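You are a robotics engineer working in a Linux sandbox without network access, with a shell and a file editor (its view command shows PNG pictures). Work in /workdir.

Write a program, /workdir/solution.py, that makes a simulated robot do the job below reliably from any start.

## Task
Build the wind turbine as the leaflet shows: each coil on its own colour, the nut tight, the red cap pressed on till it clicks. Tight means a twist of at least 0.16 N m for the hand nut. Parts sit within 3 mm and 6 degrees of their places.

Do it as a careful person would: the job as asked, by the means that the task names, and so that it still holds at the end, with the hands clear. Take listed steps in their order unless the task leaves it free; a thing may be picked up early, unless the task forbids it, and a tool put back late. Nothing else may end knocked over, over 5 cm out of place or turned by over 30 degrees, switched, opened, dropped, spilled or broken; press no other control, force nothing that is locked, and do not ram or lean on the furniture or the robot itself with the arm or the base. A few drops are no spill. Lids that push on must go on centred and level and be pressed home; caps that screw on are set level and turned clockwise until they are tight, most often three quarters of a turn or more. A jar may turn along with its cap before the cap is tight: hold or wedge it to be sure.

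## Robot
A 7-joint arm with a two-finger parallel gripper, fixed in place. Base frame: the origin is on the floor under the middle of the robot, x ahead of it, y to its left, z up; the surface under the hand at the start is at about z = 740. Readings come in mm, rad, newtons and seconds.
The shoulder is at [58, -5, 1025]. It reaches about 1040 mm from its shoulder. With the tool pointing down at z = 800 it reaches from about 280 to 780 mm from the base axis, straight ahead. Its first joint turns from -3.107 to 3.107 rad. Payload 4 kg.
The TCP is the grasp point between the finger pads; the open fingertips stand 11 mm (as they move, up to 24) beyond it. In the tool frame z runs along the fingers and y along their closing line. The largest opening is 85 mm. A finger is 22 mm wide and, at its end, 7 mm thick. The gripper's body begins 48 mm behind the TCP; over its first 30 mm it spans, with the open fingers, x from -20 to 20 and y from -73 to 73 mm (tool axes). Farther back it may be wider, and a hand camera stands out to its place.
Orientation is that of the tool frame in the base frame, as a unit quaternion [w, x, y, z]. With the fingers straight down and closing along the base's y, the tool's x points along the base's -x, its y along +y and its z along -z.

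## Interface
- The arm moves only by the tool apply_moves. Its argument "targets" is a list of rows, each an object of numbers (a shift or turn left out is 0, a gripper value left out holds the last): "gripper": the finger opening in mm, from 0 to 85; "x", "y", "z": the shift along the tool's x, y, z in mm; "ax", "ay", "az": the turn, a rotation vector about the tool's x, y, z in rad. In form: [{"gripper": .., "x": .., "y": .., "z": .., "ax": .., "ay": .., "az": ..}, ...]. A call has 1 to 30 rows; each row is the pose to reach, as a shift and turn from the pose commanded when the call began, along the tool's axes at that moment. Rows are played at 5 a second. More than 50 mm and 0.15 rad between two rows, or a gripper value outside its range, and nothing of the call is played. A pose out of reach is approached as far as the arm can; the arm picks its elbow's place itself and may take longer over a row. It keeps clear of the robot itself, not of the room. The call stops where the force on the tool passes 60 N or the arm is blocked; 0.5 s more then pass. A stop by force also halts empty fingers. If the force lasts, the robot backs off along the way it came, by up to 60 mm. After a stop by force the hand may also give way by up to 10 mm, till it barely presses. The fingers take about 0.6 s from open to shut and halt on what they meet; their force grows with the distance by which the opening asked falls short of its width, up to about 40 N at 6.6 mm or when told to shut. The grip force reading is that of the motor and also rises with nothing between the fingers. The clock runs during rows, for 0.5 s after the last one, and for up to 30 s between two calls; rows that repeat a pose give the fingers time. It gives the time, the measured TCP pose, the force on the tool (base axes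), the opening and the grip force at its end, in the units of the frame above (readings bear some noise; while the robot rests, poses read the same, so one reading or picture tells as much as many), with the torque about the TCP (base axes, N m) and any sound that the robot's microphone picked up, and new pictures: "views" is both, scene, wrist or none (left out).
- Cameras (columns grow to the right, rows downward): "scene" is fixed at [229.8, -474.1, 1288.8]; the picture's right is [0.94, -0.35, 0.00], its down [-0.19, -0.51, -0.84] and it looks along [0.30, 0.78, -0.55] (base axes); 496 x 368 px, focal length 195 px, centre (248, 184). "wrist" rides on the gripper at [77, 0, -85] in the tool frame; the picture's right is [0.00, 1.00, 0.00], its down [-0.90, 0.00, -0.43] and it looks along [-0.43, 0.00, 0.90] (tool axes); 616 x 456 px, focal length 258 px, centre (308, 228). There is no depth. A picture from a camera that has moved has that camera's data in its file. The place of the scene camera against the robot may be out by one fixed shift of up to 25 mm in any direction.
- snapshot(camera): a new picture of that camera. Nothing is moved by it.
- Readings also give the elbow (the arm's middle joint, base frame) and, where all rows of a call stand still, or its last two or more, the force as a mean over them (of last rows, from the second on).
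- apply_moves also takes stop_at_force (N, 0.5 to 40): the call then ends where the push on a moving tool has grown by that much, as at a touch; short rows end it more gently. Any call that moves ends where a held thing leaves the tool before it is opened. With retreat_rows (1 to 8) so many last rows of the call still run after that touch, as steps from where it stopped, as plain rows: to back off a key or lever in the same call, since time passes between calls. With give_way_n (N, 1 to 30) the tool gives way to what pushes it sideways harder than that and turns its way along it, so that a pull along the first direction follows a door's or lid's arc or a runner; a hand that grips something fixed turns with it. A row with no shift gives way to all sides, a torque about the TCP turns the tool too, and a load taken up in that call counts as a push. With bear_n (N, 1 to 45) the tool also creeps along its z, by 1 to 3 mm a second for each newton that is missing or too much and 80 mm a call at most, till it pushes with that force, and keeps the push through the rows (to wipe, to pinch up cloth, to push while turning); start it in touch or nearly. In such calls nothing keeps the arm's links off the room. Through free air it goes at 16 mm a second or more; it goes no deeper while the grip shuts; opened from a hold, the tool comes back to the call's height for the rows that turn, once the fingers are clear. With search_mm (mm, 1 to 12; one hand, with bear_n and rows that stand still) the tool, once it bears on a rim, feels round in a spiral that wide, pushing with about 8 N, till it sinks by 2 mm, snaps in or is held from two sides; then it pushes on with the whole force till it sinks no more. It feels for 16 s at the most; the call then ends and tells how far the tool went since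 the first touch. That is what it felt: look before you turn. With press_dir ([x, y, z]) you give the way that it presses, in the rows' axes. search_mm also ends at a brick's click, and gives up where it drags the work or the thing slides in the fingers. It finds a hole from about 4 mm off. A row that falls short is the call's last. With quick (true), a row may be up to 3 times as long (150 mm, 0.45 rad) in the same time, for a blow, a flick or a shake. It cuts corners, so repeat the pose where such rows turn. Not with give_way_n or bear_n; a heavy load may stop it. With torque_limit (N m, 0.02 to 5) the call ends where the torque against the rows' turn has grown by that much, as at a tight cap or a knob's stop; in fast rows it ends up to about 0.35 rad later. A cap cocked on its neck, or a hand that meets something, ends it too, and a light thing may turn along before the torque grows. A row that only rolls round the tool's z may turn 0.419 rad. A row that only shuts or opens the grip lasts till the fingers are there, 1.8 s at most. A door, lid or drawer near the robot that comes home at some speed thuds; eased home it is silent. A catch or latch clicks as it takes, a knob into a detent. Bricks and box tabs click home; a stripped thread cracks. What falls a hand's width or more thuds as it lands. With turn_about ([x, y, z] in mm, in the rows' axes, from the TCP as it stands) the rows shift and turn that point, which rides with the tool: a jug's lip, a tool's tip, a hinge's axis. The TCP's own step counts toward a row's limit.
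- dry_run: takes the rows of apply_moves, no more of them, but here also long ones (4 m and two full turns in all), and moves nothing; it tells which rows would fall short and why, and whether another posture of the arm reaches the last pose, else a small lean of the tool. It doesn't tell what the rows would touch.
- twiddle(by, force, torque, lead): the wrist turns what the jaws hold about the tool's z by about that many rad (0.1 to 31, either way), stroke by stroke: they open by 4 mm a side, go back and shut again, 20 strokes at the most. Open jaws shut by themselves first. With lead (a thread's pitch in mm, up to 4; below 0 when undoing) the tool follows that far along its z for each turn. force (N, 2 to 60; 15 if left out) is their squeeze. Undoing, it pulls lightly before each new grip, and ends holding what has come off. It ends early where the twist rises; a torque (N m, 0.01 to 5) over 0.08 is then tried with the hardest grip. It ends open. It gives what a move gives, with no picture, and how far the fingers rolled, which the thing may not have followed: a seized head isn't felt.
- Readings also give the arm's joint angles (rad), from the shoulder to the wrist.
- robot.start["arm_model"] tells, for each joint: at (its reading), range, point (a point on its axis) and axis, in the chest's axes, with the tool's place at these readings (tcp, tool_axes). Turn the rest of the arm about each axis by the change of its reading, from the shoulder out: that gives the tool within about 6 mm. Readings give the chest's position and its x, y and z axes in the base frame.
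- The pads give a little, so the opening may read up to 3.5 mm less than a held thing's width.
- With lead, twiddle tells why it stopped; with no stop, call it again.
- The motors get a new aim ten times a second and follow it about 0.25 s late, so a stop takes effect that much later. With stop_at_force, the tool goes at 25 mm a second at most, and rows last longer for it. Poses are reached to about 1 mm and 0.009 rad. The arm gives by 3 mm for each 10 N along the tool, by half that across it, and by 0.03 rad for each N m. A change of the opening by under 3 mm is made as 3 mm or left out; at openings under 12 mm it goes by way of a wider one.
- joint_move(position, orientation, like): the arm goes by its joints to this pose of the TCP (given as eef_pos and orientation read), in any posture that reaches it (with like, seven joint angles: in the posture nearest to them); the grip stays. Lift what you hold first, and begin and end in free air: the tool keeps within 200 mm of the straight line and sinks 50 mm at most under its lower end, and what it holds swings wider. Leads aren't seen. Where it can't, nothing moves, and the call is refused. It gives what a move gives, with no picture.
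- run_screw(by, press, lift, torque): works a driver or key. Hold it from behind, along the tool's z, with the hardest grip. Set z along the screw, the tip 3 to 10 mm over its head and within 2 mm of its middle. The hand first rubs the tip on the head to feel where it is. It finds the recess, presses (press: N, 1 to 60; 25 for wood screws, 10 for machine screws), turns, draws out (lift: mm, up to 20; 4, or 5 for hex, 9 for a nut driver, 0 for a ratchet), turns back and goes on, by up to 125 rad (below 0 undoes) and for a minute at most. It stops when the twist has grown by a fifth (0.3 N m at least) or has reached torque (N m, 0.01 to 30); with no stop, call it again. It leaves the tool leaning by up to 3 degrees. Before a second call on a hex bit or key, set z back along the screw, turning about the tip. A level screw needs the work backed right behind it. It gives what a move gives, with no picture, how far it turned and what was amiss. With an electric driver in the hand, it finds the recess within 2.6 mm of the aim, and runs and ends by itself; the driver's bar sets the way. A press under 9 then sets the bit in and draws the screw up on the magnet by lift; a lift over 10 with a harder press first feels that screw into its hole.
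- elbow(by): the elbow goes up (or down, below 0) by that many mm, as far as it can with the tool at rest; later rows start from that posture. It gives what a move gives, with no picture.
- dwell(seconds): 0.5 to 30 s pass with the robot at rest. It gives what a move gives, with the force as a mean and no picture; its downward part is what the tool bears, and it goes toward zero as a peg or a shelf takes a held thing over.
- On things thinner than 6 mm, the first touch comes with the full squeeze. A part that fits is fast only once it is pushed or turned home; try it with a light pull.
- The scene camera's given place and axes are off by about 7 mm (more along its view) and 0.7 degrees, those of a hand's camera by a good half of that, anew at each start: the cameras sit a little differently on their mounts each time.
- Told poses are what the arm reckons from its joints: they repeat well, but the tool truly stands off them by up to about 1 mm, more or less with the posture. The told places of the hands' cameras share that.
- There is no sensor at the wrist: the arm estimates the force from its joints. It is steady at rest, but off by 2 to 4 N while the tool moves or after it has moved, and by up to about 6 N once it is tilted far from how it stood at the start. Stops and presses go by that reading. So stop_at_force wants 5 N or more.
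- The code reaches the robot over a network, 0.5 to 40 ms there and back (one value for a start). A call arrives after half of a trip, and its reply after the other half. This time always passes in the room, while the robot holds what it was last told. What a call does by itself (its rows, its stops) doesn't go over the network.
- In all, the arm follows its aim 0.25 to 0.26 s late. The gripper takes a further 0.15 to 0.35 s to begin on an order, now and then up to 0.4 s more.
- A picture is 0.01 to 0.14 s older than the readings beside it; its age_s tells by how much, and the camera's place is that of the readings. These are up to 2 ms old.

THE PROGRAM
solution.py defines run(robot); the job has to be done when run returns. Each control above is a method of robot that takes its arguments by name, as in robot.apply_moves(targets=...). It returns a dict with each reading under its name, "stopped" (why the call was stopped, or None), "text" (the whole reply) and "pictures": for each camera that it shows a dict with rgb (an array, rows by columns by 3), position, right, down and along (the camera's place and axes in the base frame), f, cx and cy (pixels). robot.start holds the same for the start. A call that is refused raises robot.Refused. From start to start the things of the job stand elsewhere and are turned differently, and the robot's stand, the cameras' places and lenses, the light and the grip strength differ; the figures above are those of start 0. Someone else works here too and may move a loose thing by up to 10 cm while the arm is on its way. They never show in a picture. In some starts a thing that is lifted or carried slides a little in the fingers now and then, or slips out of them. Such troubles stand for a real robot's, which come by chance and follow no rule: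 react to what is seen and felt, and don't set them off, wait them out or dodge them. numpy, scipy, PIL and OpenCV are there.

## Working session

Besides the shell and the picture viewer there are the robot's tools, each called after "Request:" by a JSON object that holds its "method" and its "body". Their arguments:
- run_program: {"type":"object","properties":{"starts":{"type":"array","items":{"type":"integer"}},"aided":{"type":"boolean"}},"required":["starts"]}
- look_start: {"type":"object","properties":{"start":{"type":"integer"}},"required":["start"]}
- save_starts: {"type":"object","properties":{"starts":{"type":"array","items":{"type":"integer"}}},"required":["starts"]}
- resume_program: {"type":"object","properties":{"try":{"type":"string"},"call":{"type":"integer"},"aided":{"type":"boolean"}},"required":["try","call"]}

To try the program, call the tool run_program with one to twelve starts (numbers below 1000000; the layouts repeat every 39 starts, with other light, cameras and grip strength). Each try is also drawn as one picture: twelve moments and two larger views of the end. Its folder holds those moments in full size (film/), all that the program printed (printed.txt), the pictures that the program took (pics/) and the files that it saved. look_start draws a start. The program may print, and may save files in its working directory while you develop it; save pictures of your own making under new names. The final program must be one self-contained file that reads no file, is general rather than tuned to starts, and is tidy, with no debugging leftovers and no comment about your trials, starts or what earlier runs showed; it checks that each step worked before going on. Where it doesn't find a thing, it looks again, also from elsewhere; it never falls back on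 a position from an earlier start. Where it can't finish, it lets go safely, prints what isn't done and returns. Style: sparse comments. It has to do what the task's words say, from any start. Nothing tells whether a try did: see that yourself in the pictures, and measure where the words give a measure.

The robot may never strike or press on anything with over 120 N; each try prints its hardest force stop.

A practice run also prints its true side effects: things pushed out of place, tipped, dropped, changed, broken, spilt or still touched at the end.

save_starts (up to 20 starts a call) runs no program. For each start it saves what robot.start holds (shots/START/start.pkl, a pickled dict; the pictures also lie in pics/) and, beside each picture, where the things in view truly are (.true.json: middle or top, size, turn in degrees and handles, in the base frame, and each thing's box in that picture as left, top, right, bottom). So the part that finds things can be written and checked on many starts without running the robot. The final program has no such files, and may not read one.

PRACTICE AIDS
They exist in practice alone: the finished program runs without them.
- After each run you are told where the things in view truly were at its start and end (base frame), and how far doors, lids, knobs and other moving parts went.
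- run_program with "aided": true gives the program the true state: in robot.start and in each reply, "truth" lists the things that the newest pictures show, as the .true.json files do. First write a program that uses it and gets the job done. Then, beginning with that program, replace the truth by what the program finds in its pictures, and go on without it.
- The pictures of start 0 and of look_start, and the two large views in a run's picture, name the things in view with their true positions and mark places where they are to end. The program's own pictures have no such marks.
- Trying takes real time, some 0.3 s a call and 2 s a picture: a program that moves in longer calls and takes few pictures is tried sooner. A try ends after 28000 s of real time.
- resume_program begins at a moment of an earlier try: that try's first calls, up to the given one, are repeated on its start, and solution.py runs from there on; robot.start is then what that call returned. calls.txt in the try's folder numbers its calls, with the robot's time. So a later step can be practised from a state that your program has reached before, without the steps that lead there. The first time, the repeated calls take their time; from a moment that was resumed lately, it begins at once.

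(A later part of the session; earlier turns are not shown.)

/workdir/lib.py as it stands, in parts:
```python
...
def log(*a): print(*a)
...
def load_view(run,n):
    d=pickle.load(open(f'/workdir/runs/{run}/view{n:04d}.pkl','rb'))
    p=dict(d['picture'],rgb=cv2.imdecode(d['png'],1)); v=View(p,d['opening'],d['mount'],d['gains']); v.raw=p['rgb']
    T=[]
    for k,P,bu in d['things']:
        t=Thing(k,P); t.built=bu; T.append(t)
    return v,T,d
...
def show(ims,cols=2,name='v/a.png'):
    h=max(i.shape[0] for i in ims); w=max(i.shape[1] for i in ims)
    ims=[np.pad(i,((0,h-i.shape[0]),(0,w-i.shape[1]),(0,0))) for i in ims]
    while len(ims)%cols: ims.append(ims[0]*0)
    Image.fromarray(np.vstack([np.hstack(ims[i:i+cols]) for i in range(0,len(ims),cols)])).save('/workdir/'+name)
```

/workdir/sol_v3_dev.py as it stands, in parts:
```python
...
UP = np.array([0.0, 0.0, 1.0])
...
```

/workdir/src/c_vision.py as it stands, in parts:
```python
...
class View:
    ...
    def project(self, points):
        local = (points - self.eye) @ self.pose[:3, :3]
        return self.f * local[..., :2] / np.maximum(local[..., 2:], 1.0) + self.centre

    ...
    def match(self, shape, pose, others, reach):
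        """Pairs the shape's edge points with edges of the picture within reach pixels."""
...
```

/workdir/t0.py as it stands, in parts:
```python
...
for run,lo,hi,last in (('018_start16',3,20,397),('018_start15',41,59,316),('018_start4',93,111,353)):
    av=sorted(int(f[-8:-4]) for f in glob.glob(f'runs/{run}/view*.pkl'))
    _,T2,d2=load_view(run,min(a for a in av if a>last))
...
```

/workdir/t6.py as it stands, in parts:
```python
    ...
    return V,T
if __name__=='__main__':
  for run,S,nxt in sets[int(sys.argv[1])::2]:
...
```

Request:
{"method": "run_program", "body": {"starts": [0,3,7,10,18,19], "aided": true}}

```text
start 0: the program ran to its end; ended at 667 s after 301 calls; force stops 0; side effects: none; picture: runs/019_start0/film.png
truly, at the start (base frame, mm): turbine base middle [647.0, 150.0, 864.0], turned -90.0 degrees; red coil middle [494.0, 191.0, 748.0], turned 74.0 degrees; yellow coil middle [488.0, 40.0, 748.0], turned 64.0 degrees; blue coil middle [521.0, 354.0, 748.0], turned -26.0 degrees; red coil middle [417.0, 327.0, 748.0], turned -100.0 degrees; yellow coil middle [508.0, 114.0, 748.0], turned -76.0 degrees; blue coil middle [549.0, 424.0, 748.0], turned 11.0 degrees; ball bearing middle [429.0, 102.0, 746.0], turned -163.0 degrees; magnet disc middle [685.0, 368.0, 753.0], turned -92.0 degrees; wind scoop middle [413.0, 28.0, 775.0], turned -102.0 degrees; wind scoop middle [483.0, -151.0, 775.0], turned -83.0 degrees; wind scoop middle [396.0, -229.0, 775.0], turned 82.0 degrees; wind scoop middle [411.0, -59.0, 775.0], turned -10.0 degrees; wind scoop middle [605.0, -281.0, 775.0], turned 173.0 degrees; wind scoop middle [506.0, -246.0, 775.0], turned 24.0 degrees; pegged disc middle [668.0, -76.0, 751.0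], turned -43.0 degrees
truly, at the end (base frame, mm):

start 3: the program ran to its end; ended at 551 s after 250 calls; force stops 0; side effects: none; picture: runs/019_start3/film.png
truly, at the start (base frame, mm): turbine base middle [597.0, 150.0, 864.0], turned -90.0 degrees; red coil middle [365.0, 389.0, 748.0], turned 159.0 degrees; yellow coil middle [381.0, 308.0, 748.0], turned -52.0 degrees; blue coil middle [461.0, 226.0, 748.0], turned -79.0 degrees; red coil middle [431.0, 406.0, 748.0], turned -162.0 degrees; yellow coil middle [441.0, 105.0, 748.0], turned 20.0 degrees; blue coil middle [459.0, 302.0, 748.0], turned -79.0 degrees; ball bearing middle [348.0, 118.0, 746.0], turned 131.0 degrees; magnet disc middle [605.0, 360.0, 753.0], turned -73.0 degrees; wind scoop middle [375.0, 10.0, 775.0], turned -43.0 degrees; wind scoop middle [390.0, -92.0, 775.0], turned -78.0 degrees; wind scoop middle [437.0, -227.0, 775.0], turned 171.0 degrees; wind scoop middle [455.0, 24.0, 775.0], turned -105.0 degrees; wind scoop middle [459.0, -130.0, 775.0], turned -92.0 degrees; wind scoop middle [547.0, -262.0, 775.0], turned -162.0 degrees; pegged disc middle [609.0, -93.0, 751.0], turned -34.0 degrees
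truly, at the end (base frame, mm): turbine base middle [636.0, 52.0, 866.0], turned -56.0 degrees; red coil middle [365.0, 389.0, 748.0], turned 159.0 degrees; yellow coil middle [381.0, 308.0, 748.0], turned -52.0 degrees; blue coil middle [461.0, 226.0, 748.0], turned -79.0 degrees; red coil middle [413.0, -82.0, 748.0], turned 139.0 degrees; yellow coil middle [441.0, 105.0, 748.0], turned 20.0 degrees; blue coil middle [459.0, 302.0, 748.0], turned -79.0 degrees; ball bearing middle [348.0, 118.0, 746.0], turned 131.0 degrees; magnet disc middle [605.0, 360.0, 753.0], turned -73.0 degrees; wind scoop middle [375.0, 10.0, 775.0], turned -43.0 degrees; wind scoop middle [557.0, 168.0, 757.0], turned 46.0 degrees; wind scoop middle [437.0, -227.0, 775.0], turned 171.0 degrees; wind scoop middle [455.0, 24.0, 775.0], turned -105.0 degrees; wind scoop middle [546.0, -280.0, 757.0], turned -9.0 degrees; wind scoop middle [332.0, -273.0, 758.0], turned 135.0 degrees; pegged disc middle [609.0, -97.0, 751.0], turned -34.0 degrees

start 7: the program ran to its end; ended at 665 s after 294 calls; force stops 0; side effects: none; picture: runs/019_start7/film.png
truly, at the start (base frame, mm): turbine base middle [597.0, 100.0, 864.0], turned -90.0 degrees; red coil middle [420.0, 88.0, 748.0], turned 49.0 degrees; yellow coil middle [422.0, -126.0, 748.0], turned 9.0 degrees; blue coil middle [419.0, 410.0, 748.0], turned -140.0 degrees; red coil middle [402.0, 208.0, 748.0], turned -27.0 degrees; yellow coil middle [352.0, 79.0, 748.0], turned 10.0 degrees; blue coil middle [389.0, 273.0, 748.0], turned 170.0 degrees; ball bearing middle [365.0, 337.0, 746.0], turned -2.0 degrees; magnet disc middle [619.0, 318.0, 753.0], turned -68.0 degrees; wind scoop middle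 [380.0, -62.0, 775.0], turned 5.0 degrees; wind scoop middle [387.0, -218.0, 775.0], turned 30.0 degrees; wind scoop middle [762.0, -329.0, 775.0], turned -74.0 degrees; wind scoop middle [461.0, -49.0, 775.0], turned -86.0 degrees; wind scoop middle [408.0, -337.0, 775.0], turned 146.0 degrees; wind scoop middle [584.0, -369.0, 775.0], turned 71.0 degrees; pegged disc middle [610.0, -110.0, 751.0], turned -50.0 degrees
truly, at the end (base frame, mm): turbine base middle [597.0, 100.0, 864.0], turned -90.0 degrees; red coil middle [394.0, 328.0, 758.0], turned -134.0 degrees; yellow coil middle [507.0, -291.0, 758.0], turned 129.0 degrees; blue coil middle [598.0, 418.0, 758.0], turned 123.0 degrees; red coil middle [402.0, 208.0, 748.0], turned -27.0 degrees; yellow coil middle [352.0, 79.0, 748.0], turned 10.0 degrees; blue coil middle [389.0, 273.0, 748.0], turned 170.0 degrees; ball bearing middle [462.0, 183.0, 755.0], turned -149.0 degrees; magnet disc middle [619.0, 318.0, 753.0], turned -68.0 degrees; wind scoop middle [421.0, -231.0, 757.0], turned 2.0 degrees; wind scoop middle [422.0, -468.0, 757.0], turned -11.0 degrees; wind scoop middle [762.0, -329.0, 775.0], turned -74.0 degrees; wind scoop middle [599.0, -258.0, 757.0], turned -13.0 degrees; wind scoop middle [408.0, -337.0, 775.0], turned 146.0 degrees; wind scoop middle [584.0, -369.0, 775.0], turned 71.0 degrees; pegged disc middle [610.0, -110.0, 751.0], turned -50.0 degrees

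start 10: the program ran to its end; ended at 546 s after 241 calls; force stops 0; side effects: none; picture: runs/019_start10/film.png
truly, at the start (base frame, mm): turbine base middle [547.0, 150.0, 864.0], turned -90.0 degrees; red coil middle [398.0, 531.0, 748.0], turned -107.0 degrees; yellow coil middle [382.0, 299.0, 748.0], turned -82.0 degrees; blue coil middle [354.0, 371.0, 748.0], turned -81.0 degrees; red coil middle [317.0, 230.0, 748.0], turned -61.0 degrees; yellow coil middle [366.0, 123.0, 748.0], turned -77.0 degrees; blue coil middle [296.0, 310.0, 748.0], turned -135.0 degrees; ball bearing middle [415.0, -7.0, 746.0], turned -10.0 degrees; magnet disc middle [569.0, 371.0, 753.0], turned -60.0 degrees; wind scoop middle [327.0, 11.0, 775.0], turned 143.0 degrees; wind scoop middle [318.0, -170.0, 775.0], turned -176.0 degrees; wind scoop middle [408.0, -309.0, 775.0], turned 98.0 degrees; wind scoop middle [329.0, -98.0, 775.0], turned 47.0 degrees; wind scoop middle [408.0, -77.0, 775.0], turned -92.0 degrees; wind scoop middle [415.0, -191.0, 775.0], turned -94.0 degrees; pegged disc middle [568.0, -95.0, 751.0], turned -33.0 degrees
truly, at the end (base frame, mm): turbine base middle [547.0, 150.0, 864.0], turned -90.0 degrees; red coil middle [397.0, 542.0, 758.0], turned -82.0 degrees; yellow coil middle [382.0, 299.0, 748.0], turned -82.0 degrees; blue coil middle [354.0, 371.0, 748.0], turned -81.0 degrees; red coil middle [317.0, 230.0, 748.0], turned -61.0 degrees; yellow coil middle [505.0, 352.0, 756.0], turned -52.0 degrees; blue coil middle [510.0, -270.0, 748.0], turned 13.0 degrees; magnet disc middle [569.0, 371.0, 753.0], turned -60.0 degrees; wind scoop middle [327.0, 11.0, 775.0], turned 143.0 degrees; wind scoop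 middle [318.0, -170.0, 775.0], turned -176.0 degrees; wind scoop middle [408.0, -309.0, 775.0], turned 98.0 degrees; wind scoop middle [329.0, -98.0, 775.0], turned 47.0 degrees; wind scoop middle [408.0, -77.0, 775.0], turned -92.0 degrees; wind scoop middle [334.0, -245.0, 775.0], turned -90.0 degrees; pegged disc middle [568.0, -95.0, 751.0], turned -33.0 degrees; cover disc middle [543.0, 663.0, 751.0], turned 99.0 degrees

start 18: the program ran to its end; ended at 596 s after 274 calls; force stops 0; side effects: none; picture: runs/019_start18/film.png
truly, at the start (base frame, mm): turbine base middle [589.0, -17.0, 864.0], turned -89.0 degrees; red coil middle [434.0, 207.0, 748.0], turned 167.0 degrees; yellow coil middle [425.0, 139.0, 748.0], turned -41.0 degrees; blue coil middle [298.0, 36.0, 748.0], turned 137.0 degrees; red coil middle [348.0, 178.0, 748.0], turned -173.0 degrees; yellow coil middle [406.0, -38.0, 748.0], turned 146.0 degrees; blue coil middle [424.0, 297.0, 748.0], turned 70.0 degrees; ball bearing middle [331.0, 349.0, 746.0], turned -63.0 degrees; magnet disc middle [571.0, 240.0, 753.0], turned -89.0 degrees; wind scoop middle [348.0, -116.0, 775.0], turned -94.0 degrees; wind scoop middle [339.0, -257.0, 775.0], turned -73.0 degrees; wind scoop middle [533.0, -489.0, 775.0], turned 8.0 degrees; wind scoop middle [412.0, -129.0, 775.0], turned -90.0 degrees; wind scoop middle [408.0, -298.0, 775.0], turned -91.0 degrees; wind scoop middle [429.0, -434.0, 775.0], turned -98.0 degrees; pegged disc middle [540.0, -248.0, 751.0], turned -180.0 degrees
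truly, at the end (base frame, mm): turbine base middle [589.0, -17.0, 864.0], turned -89.0 degrees; red coil middle [526.0, -170.0, 763.0], turned 103.0 degrees; yellow coil middle [440.0, 507.0, 753.0], turned -59.0 degrees; red coil middle [348.0, 178.0, 748.0], turned -173.0 degrees; yellow coil middle [406.0, -38.0, 748.0], turned 146.0 degrees; blue coil middle [424.0, 297.0, 748.0], turned 70.0 degrees; ball bearing middle [396.0, 379.0, 755.0], turned 47.0 degrees; magnet disc middle [571.0, 240.0, 753.0], turned -89.0 degrees; wind scoop middle [348.0, -116.0, 775.0], turned -94.0 degrees; wind scoop middle [339.0, -257.0, 775.0], turned -73.0 degrees; wind scoop middle [533.0, -489.0, 775.0], turned 8.0 degrees; wind scoop middle [605.0, 137.0, 757.0], turned 109.0 degrees; wind scoop middle [408.0, -298.0, 775.0], turned -91.0 degrees; wind scoop middle [658.0, -206.0, 757.0], turned -111.0 degrees; pegged disc middle [540.0, -248.0, 751.0], turned -179.0 degrees; cover disc middle [492.0, 526.0, 751.0], turned 9.0 degrees

start 19: the program ran to its end; ended at 695 s after 301 calls; force stops 0; side effects: none; picture: runs/019_start19/film.png
truly, at the start (base frame, mm): turbine base middle [647.0, 100.0, 864.0], turned -90.0 degrees; red coil middle [422.0, 344.0, 748.0], turned -159.0 degrees; yellow coil middle [509.0, 239.0, 748.0], turned 11.0 degrees; blue coil middle [431.0, 172.0, 748.0], turned -11.0 degrees; red coil middle [506.0, 182.0, 748.0], turned -179.0 degrees; yellow coil middle [420.0, 115.0, 748.0], turned -81.0 degrees; blue coil middle [409.0, 560.0, 748.0], turned 91.0 degrees; ball bearing middle [474.0, 438.0, 746.0], turned 78.0 degrees; magnet disc middle [654.0, 313.0, 753.0], turned -76.0 degrees; wind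 scoop middle [394.0, -17.0, 775.0], turned 92.0 degrees; wind scoop middle [443.0, -129.0, 775.0], turned 26.0 degrees; wind scoop middle [482.0, -213.0, 775.0], turned -106.0 degrees; wind scoop middle [461.0, -28.0, 775.0], turned 63.0 degrees; wind scoop middle [624.0, -375.0, 775.0], turned -35.0 degrees; wind scoop middle [548.0, -361.0, 775.0], turned -95.0 degrees; pegged disc middle [656.0, -130.0, 751.0], turned -61.0 degrees
truly, at the end (base frame, mm): turbine base middle [647.0, 100.0, 864.0], turned -90.0 degrees; red coil middle [422.0, 344.0, 748.0], turned -159.0 degrees; yellow coil middle [509.0, 239.0, 748.0], turned 11.0 degrees; blue coil middle [431.0, 172.0, 748.0], turned -11.0 degrees; red coil middle [702.0, 66.0, 766.0], turned 34.0 degrees; yellow coil middle [425.0, -400.0, 758.0], turned 142.0 degrees; blue coil middle [479.0, 502.0, 748.0], turned 19.0 degrees; ball bearing middle [454.0, 296.0, 746.0], turned -141.0 degrees; magnet disc middle [654.0, 313.0, 753.0], turned -76.0 degrees; wind scoop middle [394.0, -17.0, 775.0], turned 92.0 degrees; wind scoop middle [491.0, -466.0, 757.0], turned 100.0 degrees; wind scoop middle [485.0, -234.0, 757.0], turned 4.0 degrees; wind scoop middle [475.0, -74.0, 757.0], turned -143.0 degrees; wind scoop middle [624.0, -375.0, 775.0], turned -35.0 degrees; wind scoop middle [548.0, -361.0, 775.0], turned -95.0 degrees; pegged disc middle [656.0, -130.0, 751.0], turned -61.0 degrees
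```

```bash
cd /workdir; for r in runs/019*; do echo == $r; grep -E "DROP|TROUBLE|SHORT|no pick|HEARD|OVERVIEW|SURVEY|calibrated" $r/log.txt | cut -c1-130; done
```

```text
== runs/019_start0
[20 38s 56r] calibrated [ 0.3  -0.95 -4.16 -1.26 -0.01 -0.06] [644.17 151.42 740.  ] 0.02432627529822084 0.17305488819153525 5
[35 90s 125r] calibrated [ 2.99  3.43 -4.45 -1.15 -0.23 -0.09] [640.29 149.92 740.43] 0.039172727554076456 0.3006725686377576 11
[35 90s 155r] SURVEY missing {}
[48 130s 212r] DROP scoop lay table [ 480.16 -384.92  788.37] -54
[63 161s 267r] DROP scoop lay plate [723.35 334.94 810.3 ] -55
[79 194s 317r] DROP scoop lay table [ 468.36 -144.53  792.82] -48
[96 230s 385r] DROP cap lay table [455.01 424.01 765.79] -52
[111 263s 446r] DROP nut lay table [ 568.55 -184.69  772.94] -46
[126 293s 494r] DROP bush lay table [492.08 299.67 769.16] -51
[141 322s 546r] DROP bearing lay table [451.55 510.44 774.68] -55
[155 346s 588r] DROP yellow coil drop plate [613.79 -54.75 870.62] 4
[169 373s 635r] DROP blue coil lay plate [628.59 602.79 790.98] -51
[184 400s 682r] DROP red coil drop table [542.73 342.88 841.01] -5
[206 439s 739r] OVERVIEW done
[236 480s 796r] OVERVIEW done
== runs/019_start10
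[20 40s 60r] calibrated [ 0.1   0.76  0.39  0.31 -0.01  0.3 ] [540.94 148.51 740.  ] -0.10144215625893747 0.12894573729459088 5
[35 97s 151r] calibrated [-2.17  2.69  0.58  0.35  0.1   0.3 ] [539.25 150.27 739.95] -0.07034594948400388 0.22240821188985802 11
[35 97s 184r] SURVEY missing {}
[37 119s 208r] TROUBLE something has been moved
[39 121s 212r] TROUBLE the scoop is not where it was
[41 123s 217r] TROUBLE the scoop is not where it was
[53 146s 265r] DROP cap lay table [665.88  30.67 772.34] -55
[68 176s 317r] DROP nut lay table [ 487.58 -413.99  776.36] -51
[83 209s 372r] HEARD thud
[83 209s 372r] DROP bush drop plate [496.69 355.68 884.65] 20
[97 234s 415r] HEARD thud
[97 234s 415r] DROP bearing drop plate [ 561.52 -163.53  878.16] 13
[110 258s 458r] DROP yellow coil lay plate [515.26 349.93 797.7 ] -51
[125 292s 523r] DROP blue coil lay table [ 516.14 -254.36  776.6 ] -49
[139 324s 579r] DROP red coil lay table [381.77 511.3  776.24] -55
[162 367s 641r] OVERVIEW done
[192 408s 705r] OVERVIEW done
== runs/019_start18
[20 39s 59r] calibrated [ 0.4   0.47 -4.4   0.37 -0.    0.31] [578.06 -17.73 740.  ] 0.813457411956426 0.3352217682941487 5
[36 98s 149r] calibrated [-0.06 -2.5  -3.64  0.23  0.05  0.36] [580.41 -17.56 738.99] 0.7803353338692725 0.37445088162349005 11
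[36 98s 183r] SURVEY missing {}
[48 139s 241r] DROP scoop lay plate [557.71 203.75 805.71] -56
[55 152s 258r] SHORT stopped in row 8: the force on the tool changed by as much as was asked; the commanded pose now lies on the r
[56 153s 260r] TROUBLE the fingers met something beside the scoop
[68 173s 295r] HEARD thud
[68 173s 295r] DROP scoop drop plate [ 579.17 -214.02  895.43] 3
[81 196s 333r] DROP cap lay table [ 372.6  -470.96  771.04] -56
[97 228s 389r] DROP nut lay table [ 444.17 -467.34  771.98] -47
[111 259s 444r] DROP bush lay table [360.13 429.37 768.14] -57
[126 289s 494r] DROP bearing drop table [404.91 369.93 837.74] 16
[139 312s 534r] DROP yellow coil lay plate [457.14 514.05 795.16] -48
[154 341s 590r] DROP blue coil lay table [ 412.32 -395.37  771.04] -50
[168 374s 646r] DROP red coil lay plate [ 499.99 -187.89  797.45] -45
[188 403s 687r] OVERVIEW done
[217 441s 746r] OVERVIEW done
== runs/019_start19
[20 40s 55r] calibrated [ 1.11 -0.23  3.23 -0.75  0.1   0.53] [639.16  99.81 740.  ] -0.15192968008488575 0.17063909356529905 5
[34 92s 139r] calibrated [ 1.9  -0.52  3.63 -0.55  0.15  0.51] [640.32  98.9  739.88] -0.13730096169054945 0.1944048615270764 11
[34 92s 155r] SURVEY missing {}
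[46 132s 210r] DROP scoop lay table [ 467.98 -465.4   800.84] -47
[61 161s 258r] DROP scoop lay table [ 484.59 -214.55  797.86] -46
[76 191s 312r] DROP scoop lay table [495.36 -90.5  783.75] -56
[90 220s 364r] DROP cap lay table [504.3  323.15 766.25] -56
[106 261s 437r] DROP nut lay table [526.55 383.04 766.56] -56
[121 291s 491r] DROP bush lay table [ 443.79 -312.23  770.48] -56
[137 326s 542r] HEARD thud
[137 326s 542r] DROP bearing drop table [443.9  275.99 856.74] 53
[151 354s 594r] DROP yellow coil lay table [ 435.44 -381.9   770.06] -57
[167 391s 650r] DROP blue coil lay table [469.01 512.04 777.92] -51
[183 423s 707r] DROP red coil lay plate [695.31 109.61 809.01] -58
[205 462s 767r] OVERVIEW done
[235 506s 826r] OVERVIEW done
== runs/019_start3
[20 36s 58r] calibrated [-1.65  1.39  0.69  0.39  0.84 -0.08] [589.3  150.19 740.  ] -0.07420939108039508 0.7816033993909981 5
[36 94s 152r] calibrated [  3.37  11.75 -11.51   0.45   0.87  -0.08] [579.29 145.09 752.42] -0.08867792107535312 0.928446819636475
[36 94s 152r] TROUBLE the pictures of the base do not agree
[55 127s 201r] calibrated [ 2.98 -0.78  2.92  0.28  0.19 -0.17] [630.03  42.57 740.  ] 34.27002184722571 0.37454831497697283 5
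[71 183s 283r] calibrated [ 1.74 -0.45 -0.19  0.19  0.39 -0.1 ] [629.48  42.76 743.36] 34.2178482640854 0.7284194876269947 11
[71 183s 299r] SURVEY missing {'pegged disc': 1}
[84 225s 361r] DROP scoop drop table [ 469.98 -349.18  896.79] 18
[97 247s 396r] DROP scoop lay table [ 548.77 -263.52  800.33] -45
[112 272s 440r] DROP scoop lay table [550.26 186.64 799.15] -47
[126 299s 490r] DROP cap lay table [ 384.26 -308.94  773.26] -52
[140 325s 533r] DROP nut lay table [ 473.9  -457.56  774.57] -57
[146 337s 559r] TROUBLE something has been moved
[150 345s 571r] TROUBLE something has been moved
[154 353s 583r] TROUBLE something has been moved
[158 360s 594r] TROUBLE the blue coil is not where it was
[170 383s 642r] DROP red coil drop table [429.03 -96.35 842.62] 14
[200 425s 709r] OVERVIEW done
[217 457s 760r] OVERVIEW done
== runs/019_start7
[20 35s 55r] calibrated [-3.03 -0.51  3.07  0.15  0.79 -0.11] [590.76  99.85 740.  ] 0.12022313456963085 0.25112240484555926 5
[36 88s 131r] calibrated [-3.05 -0.62  3.47  0.08  0.8  -0.08] [590.44  99.81 739.72] 0.09628575121454064 0.3342676180109753 11
[36 88s 161r] SURVEY missing {}
[48 132s 224r] DROP scoop lay table [ 439.5  -448.55  784.62] -55
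[63 162s 273r] DROP scoop lay table [ 430.93 -215.69  796.15] -47
[78 187s 312r] DROP scoop lay table [ 588.52 -264.7   788.77] -54
[91 213s 358r] DROP cap lay table [494.99 210.79 772.66] -47
[105 245s 417r] DROP nut lay table [474.76 348.07 772.12] -47
[121 282s 478r] DROP bush drop table [478.69 -90.93 844.61] 2
[134 308s 520r] DROP bearing lay table [447.65 154.81 777.94] -47
[149 336s 576r] DROP yellow coil lay table [ 515.97 -326.57  777.04] -46
[162 364s 633r] DROP blue coil lay plate [531.24 513.34 796.1 ] -56
[177 396s 689r] DROP red coil lay table [401.61 363.93 769.62] -56
[199 437s 746r] OVERVIEW done
[230 481s 805r] OVERVIEW done
```

View /workdir/runs/019_start3/film.png

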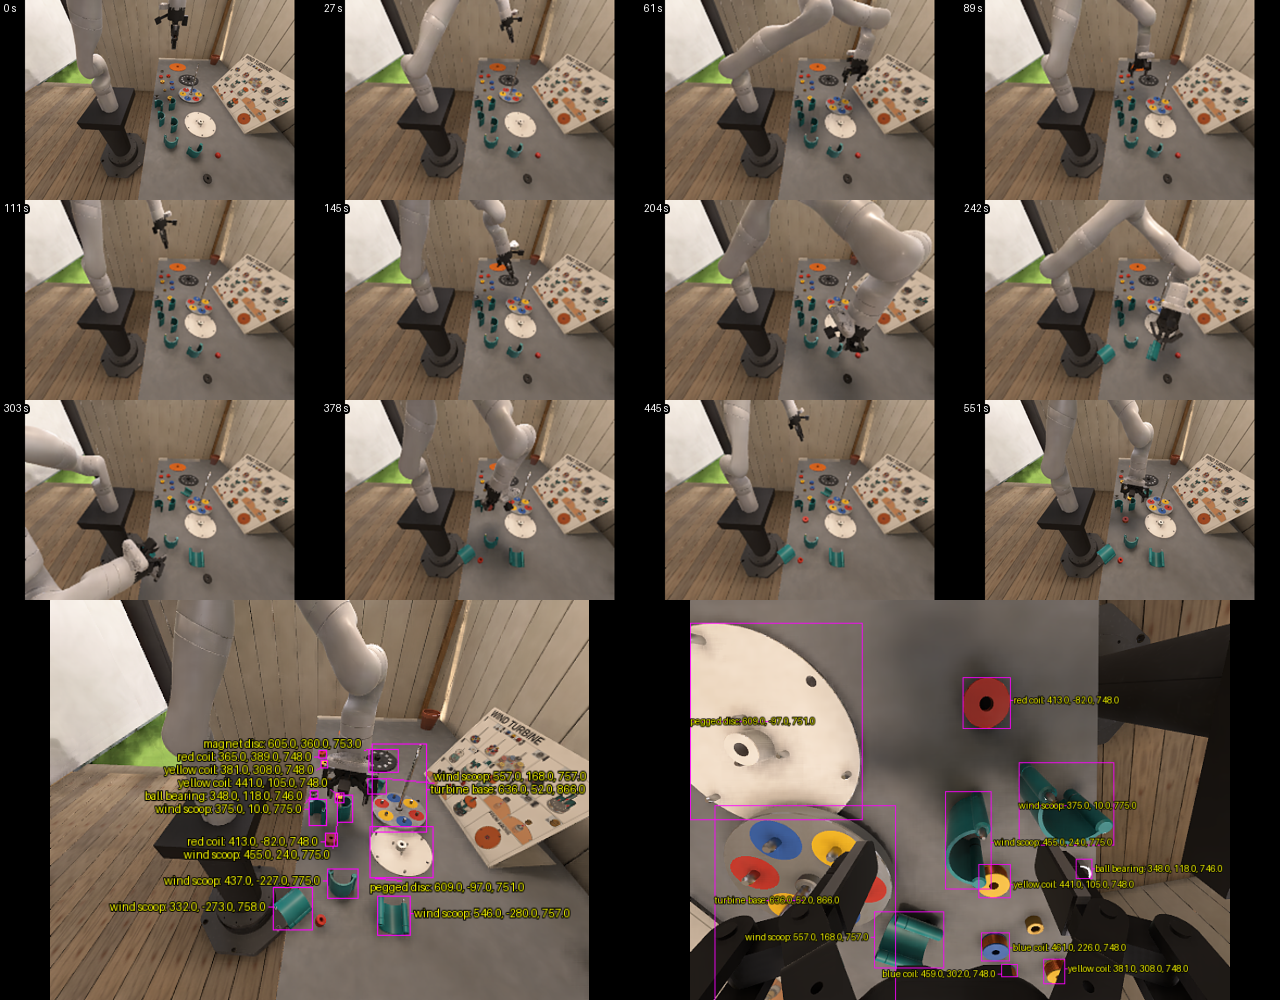

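```bash
cd /workdir && sed -n 20,37p runs/019_start3/replies.txt | sed -E 's/orientation[^|]*\| //; s/chest.*//; s/grip_width[^|]*\| grip_force[^|]*\|//' | cut -c1-330; grep -E "^\[(2[0-9]|3[0-6]) " runs/019_start3/log.txt | cut -c1-200; python3 - <<'E'
import pickle,glob
for run in ('019_start3','018_start2'):
  print(run)
  for f in sorted(glob.glob(f'/workdir/runs/{run}/view00[0-4]*.pkl')):
    d=pickle.load(open(f,'rb'))
    print(f[-8:-4],[(t['centre'],t['yaw'],t['tilt']) for t in d['truth'] or [] if 'base' in t['name']])
E
```

```text
20 apply_moves {'targets': 1, 'views': 'wrist'} clock: 36.0 | eef_pos: [587.1, -299.1, 1038.3] | ft_force: [-0.4, -0.6, -0.5] | mean force: [-0.34, -0.55, -0.33] | wrist_torque: [-0.08, -0.04, 0.1] |  joint angles: [-0.761, 0.487, -0.18, 1.346, -0.201, 0.967, 0.702] | elbow: [198.0, -138.8, 1396.8] | joints allow a turn about th
21 apply_moves {'targets': 20} clock: 55.6 | eef_pos: [488.8, 250.9, 926.8] | ft_force: [1.9, -0.8, 2.4] | wrist_torque: [-0.03, 0.27, 0.16] |  joint angles: [0.562, 0.346, -0.068, 1.972, 0.4, 0.443, -0.674] | elbow: [183.0, 70.9, 1421.0] | joints allow a turn about the tool's z of: [3.84, -4.363] | 
22 apply_moves {'targets': 1, 'views': 'wrist'} clock: 56.4 | eef_pos: [489.2, 250.6, 927.3] | ft_force: [1.4, -0.5, 2.4] | mean force: [1.41, -0.48, 2.35] | wrist_torque: [-0.09, 0.27, 0.11] |  joint angles: [0.559, 0.346, -0.072, 1.972, 0.398, 0.443, -0.67] | elbow: [183.0, 70.9, 1421.0] | joints allow a turn about the tool's 
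23 apply_moves {'targets': 18} clock: 61.1 | eef_pos: [689.7, 125.9, 892.3] | ft_force: [-1.0, -0.9, 0.0] | wrist_torque: [-0.03, -0.18, -0.09] |  joint angles: [-0.049, 1.031, -0.735, 0.857, 0.621, 1.428, 1.358] | elbow: [418.1, -25.1, 1244.1] | joints allow a turn about the tool's z of: [4.887, -1.745] | 
24 apply_moves {'targets': 1, 'views': 'wrist'} clock: 61.8 | eef_pos: [689.9, 125.4, 892.4] | ft_force: [0.2, -1.5, 0.7] | mean force: [0.04, -1.37, 0.63] | wrist_torque: [0.04, -0.05, 0.06] |  joint angles: [-0.052, 1.03, -0.735, 0.866, 0.623, 1.421, 1.354] | elbow: [417.2, -25.8, 1245.2] | joints allow a turn about the tool's
25 elbow {'by': 200} clock: 63.5 | eef_pos: [690.0, 125.6, 892.6] | ft_force: [0.9, -0.2, 1.1] | wrist_torque: [-0.02, 0.05, -0.01] |  joint angles: [0.073, 0.955, -0.335, 0.874, 0.281, 1.347, 1.511] | elbow: [402.2, 19.0, 1269.9] | out of reach, approached as far as the arm can: row 1 | 
26 apply_moves {'targets': 16} clock: 67.6 | eef_pos: [563.6, 176.0, 862.7] | ft_force: [-0.5, -0.5, -1.1] | wrist_torque: [-0.18, -0.24, -0.01] |  joint angles: [0.424, 0.609, -0.225, 1.854, 1.037, 0.67, 1.293] | elbow: [281.0, 94.0, 1371.1] | joints allow a turn about the tool's z of: [6.283, -1.92] | 
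27 apply_moves {'targets': 1, 'views': 'wrist'} clock: 68.3 | eef_pos: [563.7, 176.0, 862.8] | ft_force: [-0.7, -0.5, -1.1] | mean force: [-0.78, -0.41, -1.13] | wrist_torque: [-0.17, -0.27, -0.01] |  joint angles: [0.422, 0.609, -0.227, 1.852, 1.033, 0.67, 1.295] | elbow: [281.1, 93.0, 1371.0] | joints allow a turn about the to
28 apply_moves {'targets': 21} clock: 73.9 | eef_pos: [639.5, 250.2, 862.7] | ft_force: [-3.1, 0.1, -0.7] | wrist_torque: [-0.02, -0.31, -0.03] |  joint angles: [0.197, 0.984, -0.529, 0.979, 0.452, 1.278, 2.248] | elbow: [402.9, 62.0, 1260.0] | joints allow a turn about the tool's z of: [5.934, -0.873] | 
29 apply_moves {'targets': 1, 'views': 'wrist'} clock: 74.6 | eef_pos: [639.1, 250.0, 862.5] | ft_force: [-3.0, 0.4, -0.2] | mean force: [-3.02, 0.36, -0.32] | wrist_torque: [-0.09, -0.44, -0.02] |  joint angles: [0.195, 0.984, -0.529, 0.981, 0.452, 1.276, 2.248] | elbow: [402.9, 62.0, 1260.0] | joints allow a turn about the too
30 elbow {'by': 200} clock: 76.3 | eef_pos: [639.0, 250.3, 862.7] | ft_force: [-1.0, -0.3, 1.5] | wrist_torque: [-0.12, -0.12, -0.09] |  joint angles: [0.339, 0.93, -0.155, 0.991, 0.129, 1.227, 2.421] | elbow: [379.1, 107.2, 1276.8] | out of reach, approached as far as the arm can: row 1 | 
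31 apply_moves {'targets': 30} clock: 83.5 | eef_pos: [499.4, 177.0, 959.2] | ft_force: [-1.5, -0.5, 2.8] | wrist_torque: [0.05, -0.25, -0.04] |  joint angles: [0.641, 0.538, 0.424, 1.459, -0.216, 1.276, 0.082] | elbow: [237.9, 125.0, 1385.1] | joints allow a turn about the tool's z of: [3.84, -4.014] | 
32 apply_moves {'targets': 13} clock: 86.7 | eef_pos: [488.8, 175.1, 891.8] | ft_force: [-1.0, -0.4, 0.3] | wrist_torque: [-0.02, -0.18, -0.01] |  joint angles: [0.895, 0.616, 0.792, 1.71, -0.501, 1.026, -1.227] | elbow: [220.0, 187.9, 1366.0] | joints allow a turn about the tool's z of: [2.269, -5.76] | 
33 apply_moves {'targets': 1, 'views': 'wrist'} clock: 87.4 | eef_pos: [489.1, 175.0, 892.3] | ft_force: [-0.6, -0.4, 0.9] | mean force: [-0.64, -0.35, 0.93] | wrist_torque: [-0.02, -0.04, 0.05] |  joint angles: [0.895, 0.614, 0.792, 1.71, -0.501, 1.026, -1.225] | elbow: [219.9, 186.9, 1365.9] | joints allow a turn about the too
34 elbow {'by': 200} clock: 88.9 | eef_pos: [488.9, 175.5, 892.8] | ft_force: [0.6, -1.8, 0.0] | wrist_torque: [0.1, 0.14, -0.08] |  joint angles: [0.719, 0.55, 0.499, 1.7, -0.307, 0.965, -1.401] | elbow: [232.2, 142.1, 1381.9] | out of reach, approached as far as the arm can: row 1 | 
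35 apply_moves {'targets': 18} clock: 93.3 | eef_pos: [563.6, 124.9, 862.7] | ft_force: [-0.2, -0.9, 0.5] | wrist_torque: [0.01, 0.19, -0.06] |  joint angles: [0.178, 0.569, 0.264, 1.93, -1.091, 0.654, -1.243] | elbow: [286.0, 35.1, 1378.0] | joints allow a turn about the tool's z of: [1.92, -6.283] | 
36 apply_moves {'targets': 1, 'views': 'wrist'} clock: 94.1 | eef_pos: [563.5, 125.4, 862.5] | ft_force: [0.1, -1.4, 0.4] | mean force: [0.04, -1.29, 0.3] | wrist_torque: [0.16, 0.23, 0.06] |  joint angles: [0.18, 0.571, 0.264, 1.93, -1.091, 0.656, -1.243] | elbow: [286.0, 35.1, 1378.0] | joints allow a turn about the tool's z o
37 apply_moves {'targets': 19} clock: 98.9 | eef_pos: [399.4, -378.8, 1040.5] | ft_force: [-0.1, 0.4, -0.3] | wrist_torque: [-0.13, -0.2, -0.16] |  joint angles: [-1.218, 0.363, -0.283, 1.506, -0.208, 1.087, 1.042] | elbow: [105.9, -140.9, 1419.1] | joints allow a turn about the tool's z of: [4.363, -3.142] | 
[20 36s 50r]    pic [-0.12, 0.67, 0.29, -0.13, 0.01, -0.08] q [-0.8  0.5 -0.2  1.3 -0.2  1.   0.7] F [-0.4 -0.6 -0.5]
[20 36s 58r] calibrated [-1.65  1.39  0.69  0.39  0.84 -0.08] [589.3  150.19 740.  ] -0.07420939108039508 0.7816033993909981 5
[20 36s 81r] travel 20 rows to [496.88  30.23 928.   -14.39 -25.  ]
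[22 56s 103r]    pic [0.48, 0.26, -0.57, -0.06, 0.09, -0.04] q [ 0.6  0.3 -0.1  2.   0.4  0.4 -0.7] F [ 1.4 -0.5  2.4]
[22 56s 103r] travel 18 rows to [641.63  11.25 893.    94.59   0.  ]
[24 62s 111r]    pic [1.19, -0.46, -0.22, -0.15, -0.08, -0.08] q [-0.1  1.  -0.7  0.9  0.6  1.4  1.4] F [ 0.2 -1.5  0.7]
[25 64s 113r] travel 16 rows to [533.86  19.16 863.   136.68  30.  ]
[27 68s 119r]    pic [0.06, 0.54, 0.17, 0.11, 0.2, -0.06] q [ 0.4  0.6 -0.2  1.9  1.   0.7  1.3] F [-0.7 -0.5 -1.1]
[27 68s 119r] travel 21 rows to [631.01  23.36 863.   142.48   0.  ]
[29 75s 126r]    pic [0.75, -0.21, -0.43, 0.09, 0.07, 0.11] q [ 0.2  1.  -0.5  1.   0.5  1.3  2.2] F [-3.   0.4 -0.2]
[30 76s 129r] travel 43 rows to [463.67  22.2  893.   -96.36   0.  ]
[33 87s 143r]    pic [0.25, -0.07, -0.56, 0.06, -0.23, -0.06] q [ 0.9  0.6  0.8  1.7 -0.5  1.  -1.2] F [-0.6 -0.4  0.9]
[34 89s 145r] travel 18 rows to [ 519.6    13.94  863.   -138.1    30.  ]
[36 94s 151r]    pic [-0.14, 0.15, -0.38, -0.24, -0.04, 0.16] q [ 0.2  0.6  0.3  1.9 -1.1  0.7 -1.2] F [ 0.1 -1.4  0.4]
[36 94s 152r] calibrated [  3.37  11.75 -11.51   0.45   0.87  -0.08] [579.29 145.09 752.42] -0.08867792107535312 0.9284468196364759 11
[36 94s 152r] TROUBLE the pictures of the base do not agree
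[36 94s 152r] travel 19 rows to [ 509.9   -48.18 1040.     48.18  -20.  ]
019_start3
0005 [([597.0, 150.0, 864.0], -90.0, 0)]
0007 [([597.0, 150.0, 864.0], -90.0, 0)]
0009 [([597.0, 150.0, 864.0], -90.0, 0)]
0012 [([597.0, 150.0, 864.0], -90.0, 0)]
0014 [([597.0, 150.0, 864.0], -90.0, 0)]
0016 [([585.0, 98.0, 864.0], -91.0, 0)]
0018 [([585.0, 98.0, 864.0], -91.0, 0)]
0020 [([585.0, 98.0, 864.0], -91.0, 0)]
0022 [([585.0, 98.0, 864.0], -91.0, 0)]
0024 [([636.0, 52.0, 866.0], -56.0, 2)]
0027 [([636.0, 52.0, 866.0], -56.0, 2)]
0029 [([636.0, 52.0, 866.0], -56.0, 2)]
0033 [([636.0, 52.0, 866.0], -56.0, 2)]
0036 [([636.0, 52.0, 866.0], -56.0, 2)]
0038 [([636.0, 52.0, 866.0], -56.0, 2)]
0040 [([636.0, 52.0, 866.0], -56.0, 2)]
0042 [([636.0, 52.0, 866.0], -56.0, 2)]
0045 [([636.0, 52.0, 866.0], -56.0, 2)]
0047 [([636.0, 52.0, 866.0], -56.0, 2)]
0049 [([636.0, 52.0, 866.0], -56.0, 2)]
018_start2
0005 [([647.0, 0.0, 864.0], -90.0, 0)]
0007 [([647.0, 0.0, 864.0], -90.0, 0)]
0009 [([647.0, 0.0, 864.0], -90.0, 0)]
0012 [([647.0, 0.0, 864.0], -90.0, 0)]
0014 [([647.0, 0.0, 864.0], -90.0, 0)]
0016 [([647.0, 0.0, 864.0], -90.0, 0)]
0018 [([588.0, 51.0, 864.0], -89.0, 0)]
0020 [([588.0, 51.0, 864.0], -89.0, 0)]
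0022 [([591.0, 84.0, 864.0], -88.0, 0)]
0024 [([591.0, 84.0, 864.0], -88.0, 0)]
0026 [([593.0, 92.0, 868.0], -88.0, 4)]
0028 [([591.0, 84.0, 864.0], -89.0, 0)]
0032 [([593.0, 87.0, 864.0], -86.0, 0)]
0034 [([593.0, 87.0, 864.0], -86.0, 0)]
0036 [([593.0, 87.0, 864.0], -86.0, 0)]
0038 [([593.0, 87.0, 864.0], -86.0, 0)]
0040 [([593.0, 87.0, 864.0], -86.0, 0)]
0043 [([593.0, 87.0, 864.0], -86.0, 0)]
0045 [([593.0, 87.0, 864.0], -86.0, 0)]
0047 [([593.0, 87.0, 864.0], -86.0, 0)]
0049 [([593.0, 87.0, 864.0], -86.0, 0)]
```

```bash
cd /workdir
cat > t8.py <<'E'
from lib import *
import re
def closes(run):
    ns=sorted(int(f[-8:-4]) for f in glob.glob(f'runs/{run}/view*.pkl')); last=0; out=[]; ov=[]
    for line in open(f'runs/{run}/log.txt'):
        m=re.match(r'\[(\d+) .*\] (CHECKPOINT all|OVERVIEW|CLOSE)(.*)',line)
        if not m: continue
        c=int(m[1]); S=[n for n in ns if last<n<=c]; last=c
        if m[2]=='OVERVIEW': ov.append(S)
        if m[2]=='CLOSE':
            k,a=m[3].split('['); out.append((k.strip(),np.array(a.strip(' ]\n').split(),float),S))
    return ov,out
if __name__=='__main__':
    ims=[]
    for run in sys.argv[1:]:
        for kind,at,S in closes(run)[1]:
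            if not S: continue
            v,T,d=load_view(run,S[0]); u=v.project(at+UP*10).astype(int)
            im=np.pad(v.raw,((200,200),(200,200),(0,0)))[u[1]+110:u[1]+290,u[0]+110:u[0]+290]
            im=cv2.resize(im,(256,256),interpolation=cv2.INTER_CUBIC); cv2.putText(im,run[9:]+' '+kind,(2,14),0,.5,(0,255,0)); ims.append(im)
    show(ims,6)
E
python3 t8.py 019_start0 019_start7 019_start10
```

```text
(no output)
```

View /workdir/v/a.png

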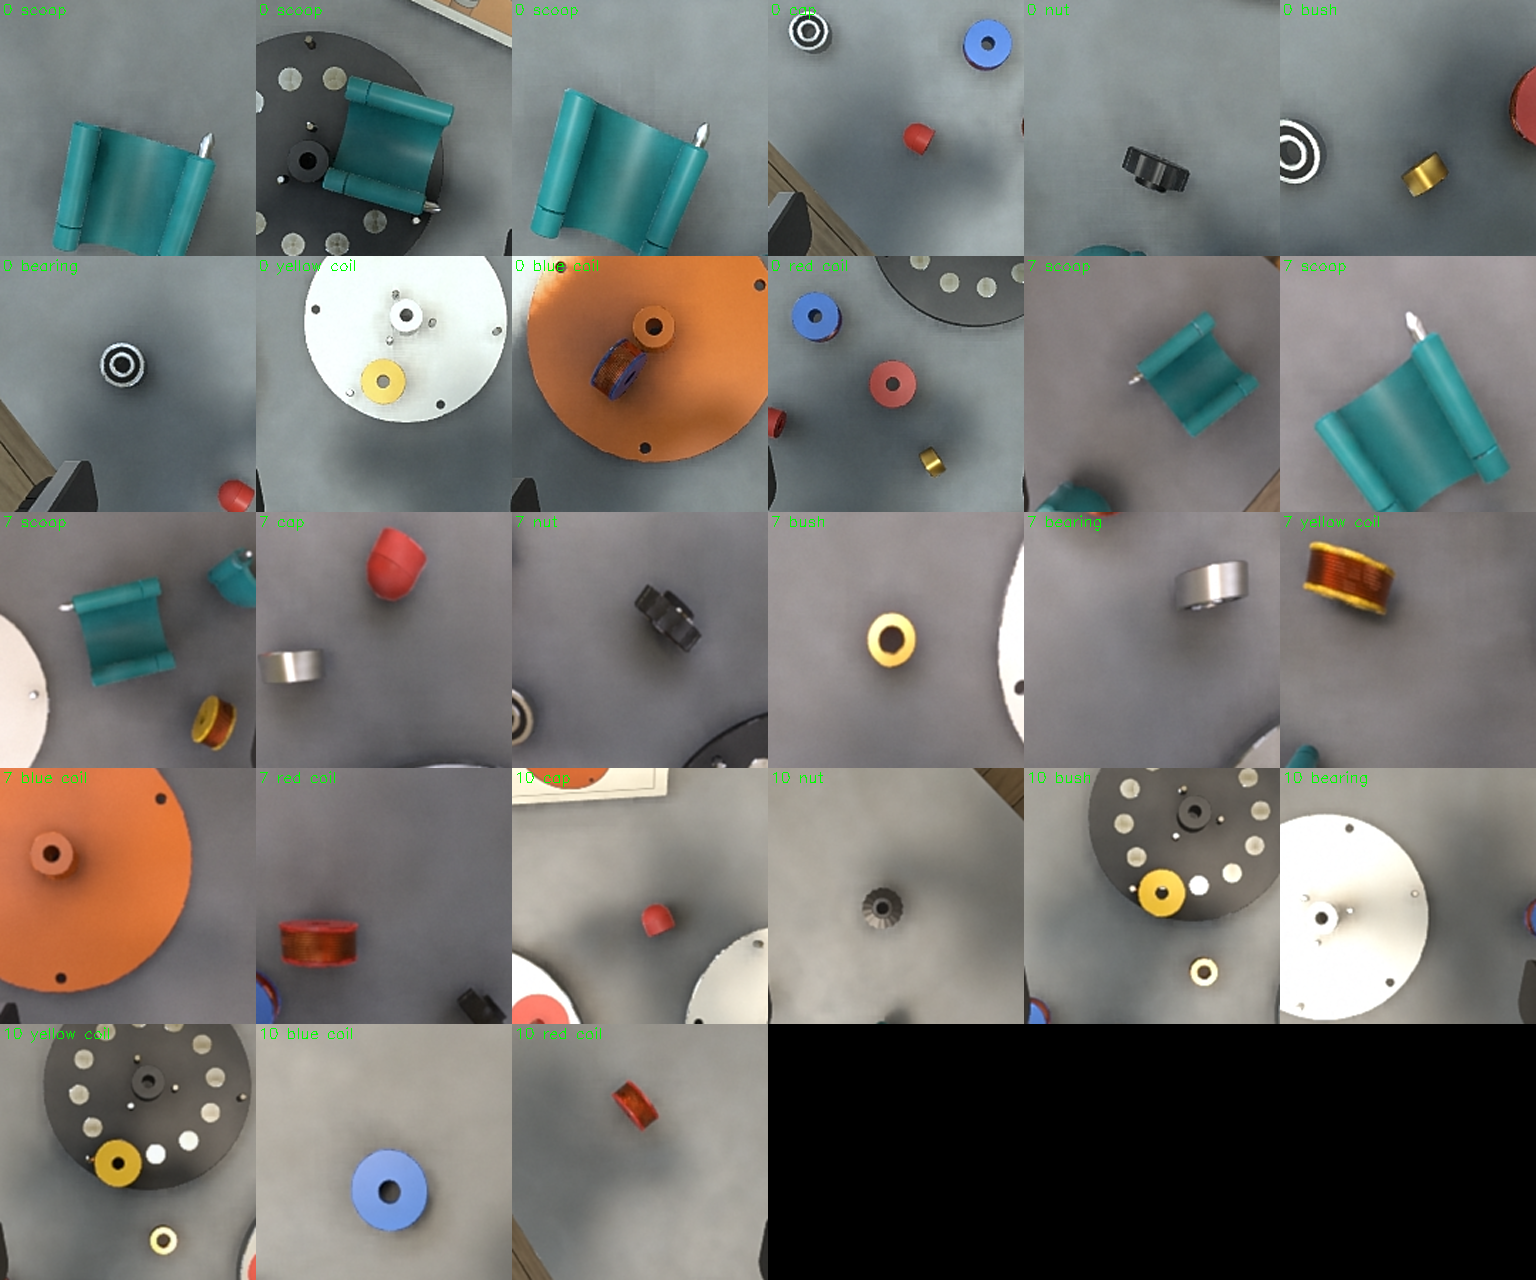

